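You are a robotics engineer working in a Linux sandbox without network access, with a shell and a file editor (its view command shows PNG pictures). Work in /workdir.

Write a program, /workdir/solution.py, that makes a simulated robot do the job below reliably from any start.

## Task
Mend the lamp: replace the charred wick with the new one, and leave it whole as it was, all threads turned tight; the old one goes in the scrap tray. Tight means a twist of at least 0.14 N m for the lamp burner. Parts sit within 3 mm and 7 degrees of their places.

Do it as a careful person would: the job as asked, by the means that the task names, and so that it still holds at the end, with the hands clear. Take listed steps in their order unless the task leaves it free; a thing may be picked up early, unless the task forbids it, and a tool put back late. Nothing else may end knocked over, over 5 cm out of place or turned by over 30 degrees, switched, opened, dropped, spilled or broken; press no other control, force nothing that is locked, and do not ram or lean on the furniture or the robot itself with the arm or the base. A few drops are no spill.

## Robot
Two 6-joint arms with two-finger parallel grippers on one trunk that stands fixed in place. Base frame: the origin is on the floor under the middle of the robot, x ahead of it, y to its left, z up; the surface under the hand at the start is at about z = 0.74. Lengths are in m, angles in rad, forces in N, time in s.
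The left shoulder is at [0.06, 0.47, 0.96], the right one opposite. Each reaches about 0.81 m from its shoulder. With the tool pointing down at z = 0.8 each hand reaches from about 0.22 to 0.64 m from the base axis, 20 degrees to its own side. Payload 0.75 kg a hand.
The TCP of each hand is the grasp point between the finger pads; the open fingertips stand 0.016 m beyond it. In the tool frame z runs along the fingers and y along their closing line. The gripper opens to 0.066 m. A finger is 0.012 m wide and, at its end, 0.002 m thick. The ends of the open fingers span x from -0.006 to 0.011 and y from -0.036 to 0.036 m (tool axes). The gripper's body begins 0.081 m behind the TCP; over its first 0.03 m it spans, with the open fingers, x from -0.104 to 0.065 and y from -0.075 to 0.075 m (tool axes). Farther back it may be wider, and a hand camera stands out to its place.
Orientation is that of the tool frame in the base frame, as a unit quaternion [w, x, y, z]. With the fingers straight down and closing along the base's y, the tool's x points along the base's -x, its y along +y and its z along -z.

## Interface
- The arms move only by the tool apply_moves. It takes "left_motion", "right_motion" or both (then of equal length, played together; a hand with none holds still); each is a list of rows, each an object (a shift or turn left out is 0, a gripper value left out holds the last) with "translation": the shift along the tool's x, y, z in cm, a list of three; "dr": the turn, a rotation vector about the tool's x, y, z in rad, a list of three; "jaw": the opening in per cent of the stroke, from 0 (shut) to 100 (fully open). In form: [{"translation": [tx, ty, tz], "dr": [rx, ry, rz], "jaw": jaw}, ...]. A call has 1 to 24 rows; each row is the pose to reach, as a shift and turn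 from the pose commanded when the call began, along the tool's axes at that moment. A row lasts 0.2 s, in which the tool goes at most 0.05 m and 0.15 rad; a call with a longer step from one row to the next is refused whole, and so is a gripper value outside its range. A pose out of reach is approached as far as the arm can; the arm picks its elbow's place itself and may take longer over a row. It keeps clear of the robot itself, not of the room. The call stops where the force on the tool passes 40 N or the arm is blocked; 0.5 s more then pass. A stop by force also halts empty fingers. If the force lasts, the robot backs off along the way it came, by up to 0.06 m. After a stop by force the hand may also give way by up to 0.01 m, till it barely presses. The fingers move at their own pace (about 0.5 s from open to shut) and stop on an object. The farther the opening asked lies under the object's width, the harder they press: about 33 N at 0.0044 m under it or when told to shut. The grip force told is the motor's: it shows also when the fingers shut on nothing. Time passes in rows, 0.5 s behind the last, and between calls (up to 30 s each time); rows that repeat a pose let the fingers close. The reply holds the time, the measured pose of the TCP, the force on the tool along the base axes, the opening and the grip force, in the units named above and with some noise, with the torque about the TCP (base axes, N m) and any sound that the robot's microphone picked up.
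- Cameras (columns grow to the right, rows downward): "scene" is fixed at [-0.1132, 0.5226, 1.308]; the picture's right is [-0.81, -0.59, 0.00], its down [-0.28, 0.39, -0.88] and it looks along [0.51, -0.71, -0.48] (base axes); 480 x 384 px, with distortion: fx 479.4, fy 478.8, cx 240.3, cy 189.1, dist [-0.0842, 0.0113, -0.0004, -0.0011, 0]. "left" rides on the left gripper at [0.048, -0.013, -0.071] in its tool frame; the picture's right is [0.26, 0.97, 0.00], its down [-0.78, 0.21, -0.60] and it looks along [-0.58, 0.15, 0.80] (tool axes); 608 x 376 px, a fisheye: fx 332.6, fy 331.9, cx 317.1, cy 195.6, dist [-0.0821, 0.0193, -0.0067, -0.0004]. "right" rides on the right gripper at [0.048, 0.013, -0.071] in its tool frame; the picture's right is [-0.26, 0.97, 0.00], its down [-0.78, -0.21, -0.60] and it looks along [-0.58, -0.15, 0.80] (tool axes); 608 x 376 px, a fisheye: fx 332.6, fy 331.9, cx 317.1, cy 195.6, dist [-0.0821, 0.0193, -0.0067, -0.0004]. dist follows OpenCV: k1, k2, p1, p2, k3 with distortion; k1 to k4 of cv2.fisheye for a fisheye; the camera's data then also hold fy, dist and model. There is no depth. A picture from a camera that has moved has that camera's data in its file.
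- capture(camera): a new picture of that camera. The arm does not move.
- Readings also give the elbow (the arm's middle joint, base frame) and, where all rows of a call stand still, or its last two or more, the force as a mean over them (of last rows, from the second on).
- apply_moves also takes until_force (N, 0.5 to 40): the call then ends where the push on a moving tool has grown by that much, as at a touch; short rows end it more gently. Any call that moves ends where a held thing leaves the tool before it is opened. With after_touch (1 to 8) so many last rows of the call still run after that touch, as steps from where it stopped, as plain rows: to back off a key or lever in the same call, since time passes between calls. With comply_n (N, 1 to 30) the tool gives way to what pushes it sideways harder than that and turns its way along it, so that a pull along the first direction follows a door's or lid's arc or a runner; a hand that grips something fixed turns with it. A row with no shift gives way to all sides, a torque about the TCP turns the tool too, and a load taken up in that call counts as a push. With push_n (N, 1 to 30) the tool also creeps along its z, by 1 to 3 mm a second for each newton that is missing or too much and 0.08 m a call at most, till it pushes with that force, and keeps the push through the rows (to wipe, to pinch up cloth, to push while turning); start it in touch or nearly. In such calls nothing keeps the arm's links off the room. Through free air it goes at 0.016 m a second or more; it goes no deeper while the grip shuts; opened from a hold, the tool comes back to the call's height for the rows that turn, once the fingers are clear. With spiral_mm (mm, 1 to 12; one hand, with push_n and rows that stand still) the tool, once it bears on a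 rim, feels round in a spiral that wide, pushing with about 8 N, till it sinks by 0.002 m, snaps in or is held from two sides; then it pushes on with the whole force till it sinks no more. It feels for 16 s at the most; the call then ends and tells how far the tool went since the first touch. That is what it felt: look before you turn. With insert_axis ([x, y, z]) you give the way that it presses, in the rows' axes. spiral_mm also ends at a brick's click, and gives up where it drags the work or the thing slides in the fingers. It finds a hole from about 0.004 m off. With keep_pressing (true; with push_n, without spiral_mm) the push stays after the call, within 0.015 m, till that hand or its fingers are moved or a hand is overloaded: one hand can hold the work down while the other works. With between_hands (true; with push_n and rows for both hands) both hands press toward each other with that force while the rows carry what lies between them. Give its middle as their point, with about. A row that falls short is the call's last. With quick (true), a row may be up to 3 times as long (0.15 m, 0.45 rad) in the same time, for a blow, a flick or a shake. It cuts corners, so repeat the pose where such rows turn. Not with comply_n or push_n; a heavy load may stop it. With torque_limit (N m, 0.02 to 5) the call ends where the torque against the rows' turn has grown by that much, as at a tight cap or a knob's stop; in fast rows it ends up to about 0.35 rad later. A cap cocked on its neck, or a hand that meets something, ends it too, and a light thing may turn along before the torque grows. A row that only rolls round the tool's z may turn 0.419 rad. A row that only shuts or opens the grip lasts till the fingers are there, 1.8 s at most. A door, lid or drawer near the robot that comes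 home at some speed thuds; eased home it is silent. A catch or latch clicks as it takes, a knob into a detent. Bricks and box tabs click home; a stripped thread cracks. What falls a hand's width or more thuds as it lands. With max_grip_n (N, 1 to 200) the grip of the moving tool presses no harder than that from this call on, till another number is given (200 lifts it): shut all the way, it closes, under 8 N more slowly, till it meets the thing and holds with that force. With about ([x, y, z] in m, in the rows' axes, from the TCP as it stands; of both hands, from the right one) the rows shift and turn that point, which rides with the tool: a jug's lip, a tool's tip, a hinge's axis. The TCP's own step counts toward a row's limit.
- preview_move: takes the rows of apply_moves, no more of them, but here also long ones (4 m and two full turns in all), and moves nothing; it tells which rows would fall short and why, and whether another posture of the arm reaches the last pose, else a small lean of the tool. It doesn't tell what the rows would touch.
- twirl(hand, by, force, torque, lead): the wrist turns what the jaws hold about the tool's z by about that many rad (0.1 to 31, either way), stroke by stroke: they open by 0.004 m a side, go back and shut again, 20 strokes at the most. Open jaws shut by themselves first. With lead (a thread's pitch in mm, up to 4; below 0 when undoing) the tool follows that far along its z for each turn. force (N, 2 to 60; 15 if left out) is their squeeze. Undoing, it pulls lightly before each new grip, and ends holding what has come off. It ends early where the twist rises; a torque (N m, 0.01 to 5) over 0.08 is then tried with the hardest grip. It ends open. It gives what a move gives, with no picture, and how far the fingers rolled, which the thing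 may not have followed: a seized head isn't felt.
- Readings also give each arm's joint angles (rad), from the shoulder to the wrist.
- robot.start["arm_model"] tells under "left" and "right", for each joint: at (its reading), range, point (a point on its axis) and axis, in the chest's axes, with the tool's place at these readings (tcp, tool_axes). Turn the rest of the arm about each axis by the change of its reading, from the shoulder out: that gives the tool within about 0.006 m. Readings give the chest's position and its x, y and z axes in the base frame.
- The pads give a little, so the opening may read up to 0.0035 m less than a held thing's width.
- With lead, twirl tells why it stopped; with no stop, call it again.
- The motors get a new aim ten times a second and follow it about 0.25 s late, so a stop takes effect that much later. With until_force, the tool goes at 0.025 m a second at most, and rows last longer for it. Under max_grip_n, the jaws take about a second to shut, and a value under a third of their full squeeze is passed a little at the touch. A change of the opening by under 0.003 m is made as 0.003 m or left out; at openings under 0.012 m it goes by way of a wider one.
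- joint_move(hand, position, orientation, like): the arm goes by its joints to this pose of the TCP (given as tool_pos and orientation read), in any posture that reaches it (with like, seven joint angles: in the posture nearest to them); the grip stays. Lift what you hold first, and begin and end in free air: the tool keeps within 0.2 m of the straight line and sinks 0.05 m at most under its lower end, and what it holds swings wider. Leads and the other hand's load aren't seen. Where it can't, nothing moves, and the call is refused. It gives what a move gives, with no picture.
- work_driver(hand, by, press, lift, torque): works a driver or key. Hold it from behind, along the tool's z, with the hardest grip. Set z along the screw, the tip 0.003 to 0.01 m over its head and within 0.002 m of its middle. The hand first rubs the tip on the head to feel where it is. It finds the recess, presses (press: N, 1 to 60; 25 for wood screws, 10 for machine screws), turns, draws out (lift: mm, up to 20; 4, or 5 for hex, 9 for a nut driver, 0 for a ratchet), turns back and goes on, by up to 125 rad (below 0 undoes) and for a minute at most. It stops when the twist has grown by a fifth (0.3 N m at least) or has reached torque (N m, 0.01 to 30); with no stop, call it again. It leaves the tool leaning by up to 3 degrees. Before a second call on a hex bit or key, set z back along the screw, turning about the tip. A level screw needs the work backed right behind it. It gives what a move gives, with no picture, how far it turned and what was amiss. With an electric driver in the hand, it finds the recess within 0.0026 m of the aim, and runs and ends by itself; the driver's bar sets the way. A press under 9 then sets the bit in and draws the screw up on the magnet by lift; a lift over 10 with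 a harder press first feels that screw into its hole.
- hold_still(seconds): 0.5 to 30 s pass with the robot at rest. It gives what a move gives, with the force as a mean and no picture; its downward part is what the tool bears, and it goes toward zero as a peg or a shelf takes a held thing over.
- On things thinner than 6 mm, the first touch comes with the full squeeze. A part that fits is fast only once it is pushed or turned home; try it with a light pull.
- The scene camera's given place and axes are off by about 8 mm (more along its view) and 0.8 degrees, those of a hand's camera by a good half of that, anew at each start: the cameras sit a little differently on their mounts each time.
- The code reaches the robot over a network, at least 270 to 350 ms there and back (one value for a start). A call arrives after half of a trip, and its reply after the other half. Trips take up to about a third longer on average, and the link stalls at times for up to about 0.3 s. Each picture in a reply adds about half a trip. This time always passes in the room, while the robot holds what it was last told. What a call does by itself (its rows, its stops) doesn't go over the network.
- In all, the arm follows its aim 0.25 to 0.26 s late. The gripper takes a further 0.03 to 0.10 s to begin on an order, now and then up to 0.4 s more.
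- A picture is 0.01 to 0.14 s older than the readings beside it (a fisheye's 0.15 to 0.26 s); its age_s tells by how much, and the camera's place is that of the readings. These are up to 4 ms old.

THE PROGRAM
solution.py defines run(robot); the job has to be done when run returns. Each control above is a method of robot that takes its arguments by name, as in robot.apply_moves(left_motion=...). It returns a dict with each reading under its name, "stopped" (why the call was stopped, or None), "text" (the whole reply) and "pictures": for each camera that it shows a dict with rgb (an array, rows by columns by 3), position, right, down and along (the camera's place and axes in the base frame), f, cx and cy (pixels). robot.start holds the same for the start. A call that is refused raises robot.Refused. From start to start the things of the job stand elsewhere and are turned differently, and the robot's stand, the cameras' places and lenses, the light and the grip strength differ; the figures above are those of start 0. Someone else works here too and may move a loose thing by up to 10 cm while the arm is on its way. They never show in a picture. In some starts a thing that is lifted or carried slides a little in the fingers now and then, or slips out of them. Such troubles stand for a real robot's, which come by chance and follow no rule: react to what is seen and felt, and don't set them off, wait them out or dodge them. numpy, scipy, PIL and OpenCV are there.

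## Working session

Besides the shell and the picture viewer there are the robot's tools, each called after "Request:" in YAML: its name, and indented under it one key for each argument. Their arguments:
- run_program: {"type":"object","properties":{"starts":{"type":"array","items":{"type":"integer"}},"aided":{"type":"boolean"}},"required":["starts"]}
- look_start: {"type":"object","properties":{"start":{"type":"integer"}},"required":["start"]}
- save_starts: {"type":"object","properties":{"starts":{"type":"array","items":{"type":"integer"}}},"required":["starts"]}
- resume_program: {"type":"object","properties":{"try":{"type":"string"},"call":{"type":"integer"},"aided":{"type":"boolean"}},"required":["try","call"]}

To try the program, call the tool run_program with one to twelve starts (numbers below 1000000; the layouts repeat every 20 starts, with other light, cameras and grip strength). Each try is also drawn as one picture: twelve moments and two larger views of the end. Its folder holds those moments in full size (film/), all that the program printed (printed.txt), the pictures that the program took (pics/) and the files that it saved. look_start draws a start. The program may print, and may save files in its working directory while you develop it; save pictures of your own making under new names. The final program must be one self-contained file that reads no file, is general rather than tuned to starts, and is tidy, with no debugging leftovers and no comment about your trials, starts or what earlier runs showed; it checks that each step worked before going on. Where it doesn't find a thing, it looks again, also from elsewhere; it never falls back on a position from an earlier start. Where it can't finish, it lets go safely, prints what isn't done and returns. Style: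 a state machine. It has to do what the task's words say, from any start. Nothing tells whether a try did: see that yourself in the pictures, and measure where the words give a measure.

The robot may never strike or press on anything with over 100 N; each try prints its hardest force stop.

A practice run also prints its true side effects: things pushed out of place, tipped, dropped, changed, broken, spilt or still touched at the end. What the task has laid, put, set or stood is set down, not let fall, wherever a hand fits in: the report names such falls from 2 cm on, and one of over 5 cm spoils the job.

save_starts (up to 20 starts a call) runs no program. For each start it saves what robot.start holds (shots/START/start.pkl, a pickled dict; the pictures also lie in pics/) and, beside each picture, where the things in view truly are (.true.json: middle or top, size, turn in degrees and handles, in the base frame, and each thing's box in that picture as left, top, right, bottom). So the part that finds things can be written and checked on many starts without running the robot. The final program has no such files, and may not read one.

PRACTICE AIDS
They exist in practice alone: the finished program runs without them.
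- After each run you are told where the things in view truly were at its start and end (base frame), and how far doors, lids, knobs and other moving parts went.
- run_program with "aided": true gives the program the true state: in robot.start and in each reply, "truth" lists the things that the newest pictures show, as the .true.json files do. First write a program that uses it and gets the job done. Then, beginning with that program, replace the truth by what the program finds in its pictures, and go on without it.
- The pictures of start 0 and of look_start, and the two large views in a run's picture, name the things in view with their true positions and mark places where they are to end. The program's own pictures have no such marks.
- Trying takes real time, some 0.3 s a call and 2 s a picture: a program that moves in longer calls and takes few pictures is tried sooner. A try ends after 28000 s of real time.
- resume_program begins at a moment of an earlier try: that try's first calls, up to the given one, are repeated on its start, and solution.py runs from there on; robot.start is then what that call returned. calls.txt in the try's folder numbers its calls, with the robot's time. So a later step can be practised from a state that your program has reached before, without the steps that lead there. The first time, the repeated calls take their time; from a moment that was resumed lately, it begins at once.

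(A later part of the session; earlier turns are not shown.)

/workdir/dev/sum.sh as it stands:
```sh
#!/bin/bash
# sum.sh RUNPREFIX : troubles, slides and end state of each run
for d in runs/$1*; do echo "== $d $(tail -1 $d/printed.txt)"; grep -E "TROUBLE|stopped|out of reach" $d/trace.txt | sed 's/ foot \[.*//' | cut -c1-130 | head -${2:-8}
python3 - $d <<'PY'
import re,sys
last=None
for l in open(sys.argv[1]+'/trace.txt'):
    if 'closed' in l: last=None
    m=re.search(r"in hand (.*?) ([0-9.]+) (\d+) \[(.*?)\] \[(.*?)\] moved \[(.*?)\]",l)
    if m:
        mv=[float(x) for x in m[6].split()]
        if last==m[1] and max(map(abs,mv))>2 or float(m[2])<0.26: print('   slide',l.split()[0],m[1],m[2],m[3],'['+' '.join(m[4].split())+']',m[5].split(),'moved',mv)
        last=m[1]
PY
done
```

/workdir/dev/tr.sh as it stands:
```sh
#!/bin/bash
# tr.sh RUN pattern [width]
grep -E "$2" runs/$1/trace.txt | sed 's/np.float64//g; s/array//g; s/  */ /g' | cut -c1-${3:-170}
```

Request:
run_program:
  starts: [24,25,29,30,31,32,33,37,38,39]
  aided: true

```text
start 24: the program ran to its end; ended at 623 s after 390 calls; force stops 0; side effects: none; picture: runs/019_start24/film.png
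truly, at the start (base frame, m): new wick middle [0.432, -0.034, 0.756], turned 172.0 degrees; lamp chimney middle [0.36, 0.12, 0.872], turned -90.0 degrees; lamp shade middle [0.36, 0.12, 0.88], turned -90.0 degrees; lamp burner middle [0.36, 0.12, 0.81], turned -90.0 degrees; lamp scrap top [0.325, -0.235, 0.744], turned -19.0 degrees; paraffin lamp foot middle [0.36, 0.12, 0.786], turned -90.0 degrees; scrap tray middle [0.325, -0.235, 0.751], turned -19.0 degrees; leaflet middle [0.595, 0.032, 0.873], turned -92.0 degrees; mould side middle [0.39, -0.368, 0.773], turned 180.0 degrees; mould side middle [0.39, -0.412, 0.773], turned 180.0 degrees
truly, at the end (base frame, m): new wick middle [0.361, 0.121, 0.818], turned 174.0 degrees; lamp chimney middle [0.36, 0.121, 0.872], turned -86.0 degrees; lamp shade middle [0.36, 0.121, 0.88], turned -86.0 degrees; lamp burner middle [0.36, 0.12, 0.81], turned -165.0 degrees; charred wick middle [0.326, -0.236, 0.76], turned -145.0 degrees; lamp scrap top [0.325, -0.235, 0.744], turned -19.0 degrees; mould side middle [0.39, -0.412, 0.773], turned 180.0 degrees; mould side middle [0.39, -0.368, 0.773], turned 180.0 degrees; long divider middle [0.39, -0.459, 0.77], turned 0.0 degrees; scrap tray middle [0.325, -0.235, 0.751], turned -19.0 degrees; clamping frame middle [0.302, -0.63, 0.757], turned -90.0 degrees; mould base middle [0.47, -0.63, 0.748], turned -90.0 degrees; paraffin lamp foot middle [0.36, 0.12, 0.786], turned -90.0 degrees
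The lamp is mended.

start 25: the program ran to its end; ended at 766 s after 459 calls; force stops 0; side effects: none; picture: runs/019_start25/film.png
truly, at the start (base frame, m): new wick middle [0.465, -0.255, 0.756], turned -116.0 degrees; lamp chimney middle [0.46, 0.07, 0.872], turned -90.0 degrees; lamp shade middle [0.46, 0.07, 0.88], turned -90.0 degrees; lamp burner middle [0.46, 0.07, 0.81], turned -90.0 degrees; lamp scrap top [0.439, -0.054, 0.744], turned -166.0 degrees; scrap tray middle [0.439, -0.054, 0.751], turned -166.0 degrees; paraffin lamp foot middle [0.46, 0.07, 0.786], turned -90.0 degrees; mould side middle [0.49, -0.418, 0.773], turned 180.0 degrees
truly, at the end (base frame, m): new wick middle [0.46, 0.071, 0.818], turned -71.0 degrees; lamp chimney middle [0.46, 0.072, 0.872], turned -91.0 degrees; lamp shade middle [0.459, 0.072, 0.88], turned -91.0 degrees; lamp burner middle [0.46, 0.071, 0.81], turned -135.0 degrees; charred wick middle [0.44, -0.054, 0.76], turned -120.0 degrees; lamp scrap top [0.439, -0.054, 0.744], turned -166.0 degrees; mould side middle [0.49, -0.418, 0.773], turned 180.0 degrees; mould side middle [0.49, -0.462, 0.773], turned 180.0 degrees; long divider middle [0.49, -0.509, 0.77], turned 0.0 degrees; clamping frame middle [0.402, -0.68, 0.757], turned -90.0 degrees; paraffin lamp foot middle [0.46, 0.071, 0.786], turned -91.0 degrees
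fit_burner: the burner is not where it was
The lamp is mended.

start 29: the program ran to its end; ended at 726 s after 455 calls; force stops 0; side effects: none; picture: runs/019_start29/film.png
truly, at the start (base frame, m): new wick middle [0.49, -0.086, 0.756], turned -133.0 degrees; lamp chimney middle [0.41, 0.17, 0.872], turned -90.0 degrees; lamp shade middle [0.41, 0.17, 0.88], turned -90.0 degrees; lamp burner middle [0.41, 0.17, 0.81], turned -90.0 degrees; lamp scrap top [0.342, -0.155, 0.744], turned 13.0 degrees; paraffin lamp foot middle [0.41, 0.17, 0.786], turned -90.0 degrees; scrap tray middle [0.342, -0.155, 0.751], turned 13.0 degrees; mould side middle [0.44, -0.319, 0.773], turned 180.0 degrees
truly, at the end (base frame, m): new wick middle [0.411, 0.17, 0.818], turned -96.0 degrees; lamp chimney middle [0.411, 0.17, 0.872], turned -90.0 degrees; lamp shade middle [0.411, 0.17, 0.88], turned -90.0 degrees; lamp burner middle [0.411, 0.17, 0.81], turned -168.0 degrees; charred wick middle [0.342, -0.157, 0.76], turned -126.0 degrees; lamp scrap top [0.342, -0.155, 0.744], turned 13.0 degrees; mould side middle [0.44, -0.363, 0.773], turned 180.0 degrees; long divider middle [0.44, -0.409, 0.77], turned 0.0 degrees; mould side middle [0.44, -0.319, 0.773], turned 180.0 degrees; clamping frame middle [0.352, -0.58, 0.757], turned -90.0 degrees; paraffin lamp foot middle [0.411, 0.17, 0.786], turned -91.0 degrees; mould base middle [0.52, -0.58, 0.748], turned -90.0 degrees; scrap tray middle [0.342, -0.155, 0.751], turned 13.0 degrees; mould end middle [0.379, -0.757, 0.769], turned -90.0 degrees
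The lamp is mended.

start 30: the program ran to its end; ended at 604 s after 191 calls; force stops 0; side effects: none; picture: runs/019_start30/film.png
truly, at the start (base frame, m): new wick middle [0.334, -0.157, 0.756], turned 79.0 degrees; lamp chimney middle [0.46, 0.17, 0.872], turned -90.0 degrees; lamp shade middle [0.46, 0.17, 0.88], turned -90.0 degrees; lamp burner middle [0.46, 0.17, 0.81], turned -90.0 degrees; lamp scrap top [0.415, 0.024, 0.744], turned 83.0 degrees; scrap tray middle [0.415, 0.024, 0.751], turned 83.0 degrees; paraffin lamp foot middle [0.46, 0.17, 0.786], turned -90.0 degrees; mould side middle [0.49, -0.319, 0.773], turned 180.0 degrees; mould side middle [0.49, -0.363, 0.773], turned 180.0 degrees; long divider middle [0.49, -0.409, 0.77], turned 0.0 degrees
truly, at the end (base frame, m): new wick middle [0.334, -0.157, 0.756], turned 79.0 degrees; lamp chimney middle [0.382, 0.311, 0.803], turned -79.0 degrees; lamp shade middle [0.382, 0.311, 0.811], turned -79.0 degrees; lamp burner middle [0.434, 0.362, 0.756], turned -129.0 degrees; charred wick middle [0.459, 0.171, 0.818], turned -91.0 degrees; lamp scrap top [0.415, 0.024, 0.744], turned 83.0 degrees; mould side middle [0.49, -0.363, 0.773], turned 180.0 degrees; long divider middle [0.49, -0.409, 0.77], turned 0.0 degrees; mould side middle [0.49, -0.319, 0.773], turned 180.0 degrees; clamping frame middle [0.402, -0.58, 0.757], turned -90.0 degrees; paraffin lamp foot middle [0.46, 0.17, 0.786], turned -90.0 degrees; mould base middle [0.57, -0.58, 0.748], turned -90.0 degrees
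set_aside: stopped in row 13 (left hand): the held thing left the tool; the commanded pose is now the measured one
The burner is nowhere to be seen.
Not done: the old wick is not seen in the tray; the new wick is not in; the burner is not screwed on tight; chimney and shade are not on.

start 31: the program ran to its end; ended at 674 s after 428 calls; force stops 0; side effects: none; picture: runs/019_start31/film.png
truly, at the start (base frame, m): new wick middle [0.343, -0.04, 0.756], turned -31.0 degrees; lamp chimney middle [0.41, 0.22, 0.872], turned -90.0 degrees; lamp shade middle [0.41, 0.22, 0.88], turned -90.0 degrees; lamp burner middle [0.41, 0.22, 0.81], turned -90.0 degrees; lamp scrap top [0.444, -0.001, 0.744], turned -28.0 degrees; scrap tray middle [0.444, -0.001, 0.751], turned -28.0 degrees; paraffin lamp foot middle [0.41, 0.22, 0.786], turned -90.0 degrees; mould side middle [0.44, -0.268, 0.773], turned 180.0 degrees; mould side middle [0.44, -0.312, 0.773], turned 180.0 degrees
truly, at the end (base frame, m): new wick middle [0.41, 0.221, 0.818], turned -2.0 degrees; lamp chimney middle [0.41, 0.222, 0.872], turned -91.0 degrees; lamp shade middle [0.41, 0.222, 0.88], turned -91.0 degrees; lamp burner middle [0.41, 0.221, 0.811], turned -180.0 degrees; charred wick middle [0.445, 0.001, 0.76], turned -100.0 degrees; lamp scrap top [0.444, -0.002, 0.744], turned -28.0 degrees; long divider middle [0.44, -0.359, 0.77], turned 0.0 degrees; mould side middle [0.44, -0.312, 0.773], turned 180.0 degrees; mould side middle [0.44, -0.268, 0.773], turned 180.0 degrees; clamping frame middle [0.352, -0.53, 0.757], turned -90.0 degrees; paraffin lamp foot middle [0.41, 0.221, 0.786], turned -90.0 degrees; mould base middle [0.52, -0.53, 0.748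], turned -90.0 degrees; mould end middle [0.379, -0.707, 0.769], turned -90.0 degrees; mould end middle [0.501, -0.707, 0.769], turned -90.0 degrees; short divider middle [0.379, -0.753, 0.769], turned -90.0 degrees
The lamp is mended.

start 32: the program ran to its end; ended at 747 s after 485 calls; force stops 0; side effects: none; picture: runs/019_start32/film.png
truly, at the start (base frame, m): new wick middle [0.302, -0.077, 0.756], turned 27.0 degrees; lamp chimney middle [0.41, 0.12, 0.872], turned -90.0 degrees; lamp shade middle [0.41, 0.12, 0.88], turned -90.0 degrees; lamp burner middle [0.41, 0.12, 0.81], turned -90.0 degrees; charred wick middle [0.41, 0.12, 0.818], turned -90.0 degrees; lamp scrap top [0.472, -0.077, 0.744], turned -58.0 degrees; scrap tray middle [0.472, -0.077, 0.751], turned -58.0 degrees; paraffin lamp foot middle [0.41, 0.12, 0.786], turned -90.0 degrees; leaflet middle [0.664, -0.11, 0.873], turned -93.0 degrees; mould side middle [0.44, -0.368, 0.773], turned 180.0 degrees
truly, at the end (base frame, m): new wick middle [0.41, 0.122, 0.818], turned 45.0 degrees; lamp chimney middle [0.409, 0.122, 0.872], turned -90.0 degrees; lamp shade middle [0.409, 0.121, 0.88], turned -90.0 degrees; lamp burner middle [0.41, 0.121, 0.81], turned -176.0 degrees; charred wick middle [0.475, -0.077, 0.76], turned -111.0 degrees; lamp scrap top [0.472, -0.077, 0.744], turned -58.0 degrees; mould side middle [0.44, -0.412, 0.773], turned 180.0 degrees; mould side middle [0.44, -0.368, 0.773], turned 180.0 degrees; long divider middle [0.44, -0.459, 0.77], turned 0.0 degrees; clamping frame middle [0.352, -0.63, 0.757], turned -90.0 degrees; paraffin lamp foot middle [0.41, 0.121, 0.786], turned -89.0 degrees; mould base middle [0.52, -0.63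, 0.748], turned -90.0 degrees
scrap_old_wick: the tray is not where it was
The lamp is mended.

start 33: the program ran to its end; ended at 1333 s after 812 calls; force stops 0; side effects: none; picture: runs/019_start33/film.png
truly, at the start (base frame, m): new wick middle [0.42, -0.095, 0.756], turned 151.0 degrees; lamp chimney middle [0.46, 0.07, 0.872], turned -90.0 degrees; lamp shade middle [0.46, 0.07, 0.88], turned -90.0 degrees; lamp burner middle [0.46, 0.07, 0.81], turned -90.0 degrees; charred wick middle [0.46, 0.07, 0.818], turned -90.0 degrees; lamp scrap top [0.34, -0.274, 0.744], turned 91.0 degrees; paraffin lamp foot middle [0.46, 0.07, 0.786], turned -90.0 degrees; scrap tray middle [0.34, -0.274, 0.751], turned 91.0 degrees; mould side middle [0.49, -0.419, 0.773], turned 180.0 degrees
truly, at the end (base frame, m): new wick middle [0.46, 0.07, 0.818], turned 169.0 degrees; lamp chimney middle [0.461, 0.071, 0.872], turned -83.0 degrees; lamp shade middle [0.461, 0.071, 0.88], turned -84.0 degrees; lamp burner middle [0.461, 0.071, 0.81], turned -164.0 degrees; charred wick middle [0.34, -0.272, 0.76], turned -110.0 degrees; lamp scrap top [0.34, -0.274, 0.744], turned 91.0 degrees; mould side middle [0.49, -0.419, 0.773], turned 180.0 degrees; mould side middle [0.49, -0.463, 0.773], turned 180.0 degrees; scrap tray middle [0.34, -0.274, 0.751], turned 91.0 degrees; long divider middle [0.49, -0.509, 0.77], turned 0.0 degrees; clamping frame middle [0.402, -0.68, 0.757], turned -90.0 degrees; paraffin lamp foot middle [0.461, 0.071, 0.786], turned -89.0 degrees
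scrap_old_wick: the tray is not where it was
scrap_old_wick: the tray is not where it was
scrap_old_wick: the tray is not where it was
scrap_old_wick: the tray is not where it was
scrap_old_wick: the tray is not where it was
scrap_old_wick: the tray is not where it was
scrap_old_wick: the tray is not where it was
scrap_old_wick: the tray is not where it was
scrap_old_wick: the tray is not where it was
scrap_old_wick: the tray is not where it was
scrap_old_wick: the tray is not where it was
scrap_old_wick: the tray is not where it was
fit_new_wick: the new wick does not go into its seat
fit_chimney: the chimney does not go into its seat
The lamp is mended.

start 37: the program ran to its end; ended at 575 s after 364 calls; force stops 0; side effects: none; picture: runs/019_start37/film.png
truly, at the start (base frame, m): new wick middle [0.239, 0.038, 0.756], turned 151.0 degrees; lamp chimney middle [0.36, 0.07, 0.872], turned -90.0 degrees; lamp shade middle [0.36, 0.07, 0.88], turned -90.0 degrees; lamp scrap top [0.386, -0.121, 0.744], turned -48.0 degrees; scrap tray middle [0.386, -0.121, 0.751], turned -48.0 degrees; paraffin lamp foot middle [0.36, 0.07, 0.786], turned -90.0 degrees; leaflet middle [0.619, -0.185, 0.873], turned -87.0 degrees; mould side middle [0.39, -0.419, 0.773], turned 180.0 degrees
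truly, at the end (base frame, m): new wick middle [0.361, 0.071, 0.818], turned 96.0 degrees; lamp chimney middle [0.361, 0.071, 0.872], turned -90.0 degrees; lamp shade middle [0.361, 0.071, 0.88], turned -90.0 degrees; lamp burner middle [0.361, 0.071, 0.81], turned 169.0 degrees; charred wick middle [0.388, -0.119, 0.76], turned -101.0 degrees; lamp scrap top [0.386, -0.121, 0.744], turned -48.0 degrees; mould side middle [0.39, -0.419, 0.773], turned 180.0 degrees; mould side middle [0.39, -0.463, 0.773], turned 180.0 degrees; long divider middle [0.39, -0.509, 0.77], turned 0.0 degrees; leaflet middle [0.619, -0.185, 0.873], turned -87.0 degrees; scrap tray middle [0.386, -0.121, 0.751], turned -48.0 degrees; clamping frame middle [0.302, -0.68, 0.757], turned -90.0 degrees; mould base middle [0.47, -0.68, 0.748], turned -90.0 degrees; paraffin lamp foot middle [0.361, 0.071, 0.786], turned -89.0 degrees
set_aside: nothing bears the burner
The lamp is mended.

start 38: the program ran to its end; ended at 655 s after 384 calls; force stops 0; side effects: none; picture: runs/019_start38/film.png
truly, at the start (base frame, m): new wick middle [0.401, 0.084, 0.756], turned -92.0 degrees; lamp chimney middle [0.36, 0.22, 0.872], turned -90.0 degrees; lamp shade middle [0.36, 0.22, 0.88], turned -90.0 degrees; lamp burner middle [0.36, 0.22, 0.81], turned -90.0 degrees; lamp scrap top [0.271, 0.024, 0.744], turned 38.0 degrees; long divider middle [0.39, -0.359, 0.77], turned 0.0 degrees; mould base middle [0.47, -0.53, 0.748], turned -90.0 degrees; mould side middle [0.39, -0.312, 0.773], turned 180.0 degrees; clamping frame middle [0.302, -0.53, 0.757], turned -90.0 degrees; mould side middle [0.39, -0.268, 0.773], turned 180.0 degrees; mould end middle [0.451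, -0.707, 0.769], turned -90.0 degrees; mould end middle [0.329, -0.707, 0.769], turned -90.0 degrees; short divider middle [0.451, -0.753, 0.769], turned -90.0 degrees; short divider middle [0.329, -0.753, 0.769], turned -90.0 degrees; leaflet middle [0.729, -0.53, 0.873], turned -90.0 degrees; paraffin lamp foot middle [0.36, 0.22, 0.786], turned -90.0 degrees
truly, at the end (base frame, m): new wick middle [0.401, 0.084, 0.756], turned -92.0 degrees; lamp chimney middle [0.42, 0.362, 0.803], turned -66.0 degrees; lamp shade middle [0.419, 0.362, 0.811], turned -66.0 degrees; lamp burner middle [0.467, 0.154, 0.756], turned -160.0 degrees; charred wick middle [0.314, 0.117, 0.756], turned -141.0 degrees; lamp scrap top [0.271, 0.024, 0.744], turned 38.0 degrees; long divider middle [0.39, -0.359, 0.77], turned 0.0 degrees; mould side middle [0.39, -0.312, 0.773], turned 180.0 degrees; mould side middle [0.39, -0.268, 0.773], turned 180.0 degrees; clamping frame middle [0.302, -0.53, 0.757], turned -90.0 degrees; paraffin lamp foot middle [0.36, 0.22, 0.786], turned -90.0 degrees; mould base middle [0.47, -0.53, 0.748], turned -90.0 degrees; leaflet middle [0.613, 0.212, 0.873], turned -86.0 degrees; mould end middle [0.329, -0.707, 0.769], turned -90.0 degrees; mould end middle [0.451, -0.707, 0.769], turned -90.0 degrees; short divider middle [0.329, -0.753, 0.769], turned -90.0 degrees
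scrap_old_wick: the tray is not where it was
scrap_old_wick: the tray is not where it was
scrap_old_wick: the tray is not where it was
scrap_old_wick: the tray is not where it was
scrap_old_wick: the tray is not where it was
scrap_old_wick: the tray is not where it was
scrap_old_wick: the tray is not where it was
scrap_old_wick: the tray is not where it was
The tray is nowhere to be seen.
Not done: the old wick is not seen in the tray; the new wick is not in; the burner is not screwed on tight; chimney and shade are not on.

start 39: the program ran to its end; ended at 612 s after 376 calls; force stops 0; side effects: none; picture: runs/019_start39/film.png
truly, at the start (base frame, m): new wick middle [0.395, 0.015, 0.756], turned 139.0 degrees; lamp chimney middle [0.46, 0.22, 0.872], turned -90.0 degrees; lamp shade middle [0.46, 0.22, 0.88], turned -90.0 degrees; lamp burner middle [0.46, 0.22, 0.81], turned -90.0 degrees; charred wick middle [0.46, 0.22, 0.818], turned -90.0 degrees; lamp scrap top [0.424, -0.153, 0.744], turned -8.0 degrees; scrap tray middle [0.424, -0.153, 0.751], turned -8.0 degrees; paraffin lamp foot middle [0.46, 0.22, 0.786], turned -90.0 degrees; mould side middle [0.49, -0.269, 0.773], turned 180.0 degrees; mould side middle [0.49, -0.313, 0.773], turned 180.0 degrees; long divider middle [0.49, -0.359, 0.77], turned 0.0 degrees
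truly, at the end (base frame, m): new wick middle [0.461, 0.223, 0.818], turned 159.0 degrees; lamp chimney middle [0.461, 0.223, 0.872], turned -92.0 degrees; lamp shade middle [0.461, 0.223, 0.88], turned -92.0 degrees; lamp burner middle [0.461, 0.223, 0.81], turned 171.0 degrees; charred wick middle [0.426, -0.153, 0.76], turned -137.0 degrees; lamp scrap top [0.424, -0.153, 0.744], turned -8.0 degrees; long divider middle [0.49, -0.359, 0.77], turned 0.0 degrees; mould side middle [0.49, -0.313, 0.773], turned 180.0 degrees; clamping frame middle [0.402, -0.53, 0.757], turned -90.0 degrees; mould side middle [0.49, -0.269, 0.773], turned 180.0 degrees; paraffin lamp foot middle [0.461, 0.223, 0.786], turned -89.0 degrees; mould base middle [0.57, -0.53, 0.748], turned -90.0 degrees; scrap tray middle [0.424, -0.153, 0.751], turned -8.0 degrees; mould end middle [0.429, -0.707, 0.769], turned -90.0 degrees
The lamp is mended.
```

```bash
cd /workdir && dev/sum.sh 019 5
```

```text
== runs/019_start24 The lamp is mended.
== runs/019_start25 The lamp is mended.
268 427 TROUBLE the burner is not where it was
406 680   stopped: stopped in row 4 (left hand): the torque grew by the amount asked; the commanded pose is now the measured one
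406 680   turn -0.202 stopped in row 4 (left hand): the torque grew by the amount asked; the commanded pose is now the measured on
== runs/019_start29 The lamp is mended.
395 630   stopped: stopped in row 3 (left hand): the torque grew by the amount asked; the commanded pose is now the measured one
395 630   turn -1.262 stopped in row 3 (left hand): the torque grew by the amount asked; the commanded pose is now the measured on
== runs/019_start30 Not done: the old wick is not seen in the tray; the new wick is not in; the burner is not screwed on tight; chimney and shade are not on.
112 195   stopped: stopped in row 13 (left hand): the held thing left the tool; the commanded pose is now the measured one
112 195 TROUBLE stopped in row 13 (left hand): the held thing left the tool; the commanded pose is now the measured one
== runs/019_start31 The lamp is mended.
== runs/019_start32 The lamp is mended.
199 319 TROUBLE the tray is not where it was
== runs/019_start33 The lamp is mended.
187 323 TROUBLE the tray is not where it was
196 340 TROUBLE the tray is not where it was
205 357 TROUBLE the tray is not where it was
246 424 TROUBLE the tray is not where it was
261 450 TROUBLE the tray is not where it was
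   slide 566 new wick 0.302 1 [7.92 0.18 20.79] ['-13.97', '-0.11'] moved [4.04, 0.04, -5.72]
== runs/019_start37 The lamp is mended.
112 191 TROUBLE nothing bears the burner
296 474   stopped: stopped in row 5 (left hand): the torque grew by the amount asked; the commanded pose is now the measured one
296 474   turn -1.44 stopped in row 5 (left hand): the torque grew by the amount asked; the commanded pose is now the measured one
   slide 114 burner 0.274 10 [0.33 0.33 16.67] ['1.36', '-0.31'] moved [1.26, 0.01, -12.09]
== runs/019_start38 Not done: the old wick is not seen in the tray; the new wick is not in; the burner is not screwed on tight; chimney and shade are not on.
147 246 TROUBLE the tray is not where it was
166 278 TROUBLE the tray is not where it was
188 317 TROUBLE the tray is not where it was
242 399 TROUBLE the tray is not where it was
263 434 TROUBLE the tray is not where it was
   slide 36 chimney 0.234 10 [-0.72 -0.82 114.34] ['0.86', '0.44'] moved [-0.09, 0.09, -0.25]
== runs/019_start39 The lamp is mended.
327 534   stopped: stopped in row 4 (left hand): the torque grew by the amount asked; the commanded pose is now the measured one
327 534   turn -0.183 stopped in row 4 (left hand): the torque grew by the amount asked; the commanded pose is now the measured on
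```

```bash
cd /workdir && sed -n '/TROUBLE/,$p' runs/019_start30/trace.txt | sed 's/  */ /g' | cut -c1-150 | awk '$3!="spotted" || $7+$6>0.68' | head -50; dev/tr.sh 019_start38 "tray" 120 | grep -v TROUBLE | head -24
```

```text
112 195 TROUBLE stopped in row 13 (left hand): the held thing left the tool; the commanded pose is now the measured one foot [460. 170. 740.] y-90.0 t
112 195 STATE recover
115 199 STATE search
119 206 spotted burner 0 0.815 0.095 [427.08 6.25] [434. 362.]
119 206 spotted burner 0 0.787 0.099 [422.92 -2.08] [434. 362.]
119 206 spotted burner 0 0.666 0.082 [452.08 31.25] [434. 362.]
119 206 spotted burner 90 0.843 0.075 [441.37 10.5 ] [434. 362.]
119 206 spotted burner 90 0.839 0.177 [414.75 22.92] [434. 362.]
119 206 spotted burner 90 0.838 0.126 [447.75 22.92] [434. 362.]
119 206 spotted burner 180 0.82 0.093 [427.08 2.08] [434. 362.]
119 206 spotted burner 180 0.788 0.101 [422.92 -2.08] [434. 362.]
119 206 spotted burner 180 0.66 0.092 [452.08 27.08] [434. 362.]
119 206 spotted burner 67 0.845 0.099 [409.74 22.19] [434. 362.]
119 206 spotted burner 67 0.837 0.079 [444.42 26.36] [434. 362.]
119 206 spotted burner 67 0.837 0.151 [416.04 22.92] [434. 362.]
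122 219 spotted burner 0 0.85 0.043 [410.42 27.08] [434. 362.]
122 219 spotted burner 0 0.82 0.051 [397.92 10.42] [434. 362.]
122 219 spotted burner 0 0.807 0.046 [418.75 -2.08] [434. 362.]
122 219 spotted burner 90 0.857 0.04 [418.67 37.21] [434. 362.]
122 219 spotted burner 90 0.856 0.069 [414.58 35.25] [434. 362.]
122 219 spotted burner 90 0.855 0.026 [398. 12.79] [434. 362.]
122 219 spotted burner 180 0.853 0.041 [414.58 14.58] [434. 362.]
122 219 spotted burner 180 0.829 0.042 [418.75 -2.08] [434. 362.]
122 219 spotted burner 180 0.821 0.055 [397.92 6.25] [434. 362.]
122 219 spotted burner 67 0.86 0.034 [397.24 23.64] [434. 362.]
122 219 spotted burner 67 0.86 0.036 [402.81 36.09] [434. 362.]
122 219 spotted burner 67 0.86 0.042 [386.87 27.08] [434. 362.]
125 237 spotted burner 0 0.848 0.087 [410.42 22.92] [434. 362.]
125 237 spotted burner 0 0.814 0.095 [397.92 10.42] [434. 362.]
125 237 spotted burner 0 0.798 0.113 [406.25 -2.08] [434. 362.]
125 237 spotted burner 90 0.861 0.151 [389.75 31.25] [434. 362.]
125 237 spotted burner 90 0.86 0.164 [426.92 31.25] [434. 362.]
125 237 spotted burner 90 0.858 0.111 [414.42 39.58] [434. 362.]
125 237 spotted burner 180 0.848 0.091 [410.42 22.92] [434. 362.]
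125 237 spotted burner 180 0.812 0.091 [397.92 10.42] [434. 362.]
125 237 spotted burner 180 0.81 0.104 [410.42 -2.08] [434. 362.]
125 237 spotted burner 67 0.859 0.054 [431.92 34.69] [434. 362.]
125 237 spotted burner 67 0.859 0.072 [397.24 43.02] [434. 362.]
125 237 spotted burner 67 0.856 0.098 [422.19 40.26] [434. 362.]
128 250 spotted burner 0 0.836 0.059 [410.42 6.25] [434. 362.]
128 250 spotted burner 0 0.819 0.058 [397.92 14.58] [434. 362.]
128 250 spotted burner 0 0.802 0.059 [410.42 -2.08] [434. 362.]
128 250 spotted burner 90 0.855 0.057 [414.5 33.04] [434. 362.]
128 250 spotted burner 90 0.853 0.058 [398. 4.46] [434. 362.]
128 250 spotted burner 90 0.846 0.057 [410.42 -6.08] [434. 362.]
128 250 spotted burner 180 0.841 0.073 [410.42 14.58] [434. 362.]
128 250 spotted burner 180 0.816 0.063 [418.75 -2.08] [434. 362.]
128 250 spotted burner 180 0.816 0.06 [397.92 14.58] [434. 362.]
128 250 spotted burner 67 0.858 0.101 [384.74 26.36] [434. 362.]
128 250 spotted burner 67 0.856 0.041 [393.08 15.31] [434. 362.]
4 10 spotted tray 0 0.669 0.572 [253.57 17.86] [271. 24.]
4 10 seen r tray 0.572 39 moved [8.23 1.49] res [ 0.03 0.1 -0.01] [-0.22 0.08] err [-9.19 -4.65] mark 0
7 17 spotted tray 0 0.848 0.741 [267.86 25. ] [271. 24.]
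7 17 seen r tray 0.741 66 moved [-11.78 11.06] res [-0.7 0.47 0.14] [ 2.11 -1.14] err [-14.92 12.06] mark 0
11 29 spotted tray 0 0.851 0.67 [275. 32.14] [271. 24.]
11 29 seen l tray 0.67 70 moved [-0.67 -5. ] res [-0.2 0.26 1.28] [0.58 0.5 ] err [3.33 3.15] mark 0
141 237 seen l tray 0.462 61 moved [-10.33 -11.89] res [ 1.52 -0. -2.39] [1.09 1.09] err [-7. -8.75] mark 7
147 246 not seen tray 0.345
150 251 spotted tray 0 0.739 0.349 [275. 32.14] [271. 24.]
150 251 spotted tray 0 0.729 0.431 [282.14 32.14] [271. 24.]
150 251 spotted tray 0 0.728 0.646 [275. 32.14] [271. 24.]
156 262 spotted tray 0 0.761 0.545 [275. 17.86] [271. 24.]
159 267 spotted tray 0 0.624 0.513 [275. 39.29] [271. 24.]
159 267 seen l tray 0.513 65 moved [ 13.49 -17.62] res [-2.35 0.37 3.16] [ 0.04 -1.65] err [17.49 -2.33] mark 8
162 272 seen l tray 0.464 67 moved [-9.95 -8.03] res [-0.08 -0.16 0.19] [0.28 0.49] err [ 7.54 -10.36] mark 9
166 278 not seen tray 0.269
169 283 spotted tray 0 0.724 0.603 [275. 32.14] [271. 24.]
178 301 spotted tray 0 0.745 0.551 [275. 17.86] [271. 24.]
181 306 spotted tray 0 0.623 0.66 [267.86 39.29] [271. 24.]
181 306 seen l tray 0.66 70 moved [ 6.87 -16.94] res [-0.72 0. 1.15] [0.88 0.42] err [ 3.72 -1.66] mark 10
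184 311 seen l tray 0.494 67 moved [-10.82 -7.43] res [ 1.38 0.17 -2.27] [0.95 0.73] err [-7.1 -9.08] mark 11
188 317 not seen tray 0.316
202 339 spotted tray 0 0.954 0.67 [275. 25.] [271. 24.]
205 345 spotted tray 0 0.809 0.607 [275. 25.] [271. 24.]
```

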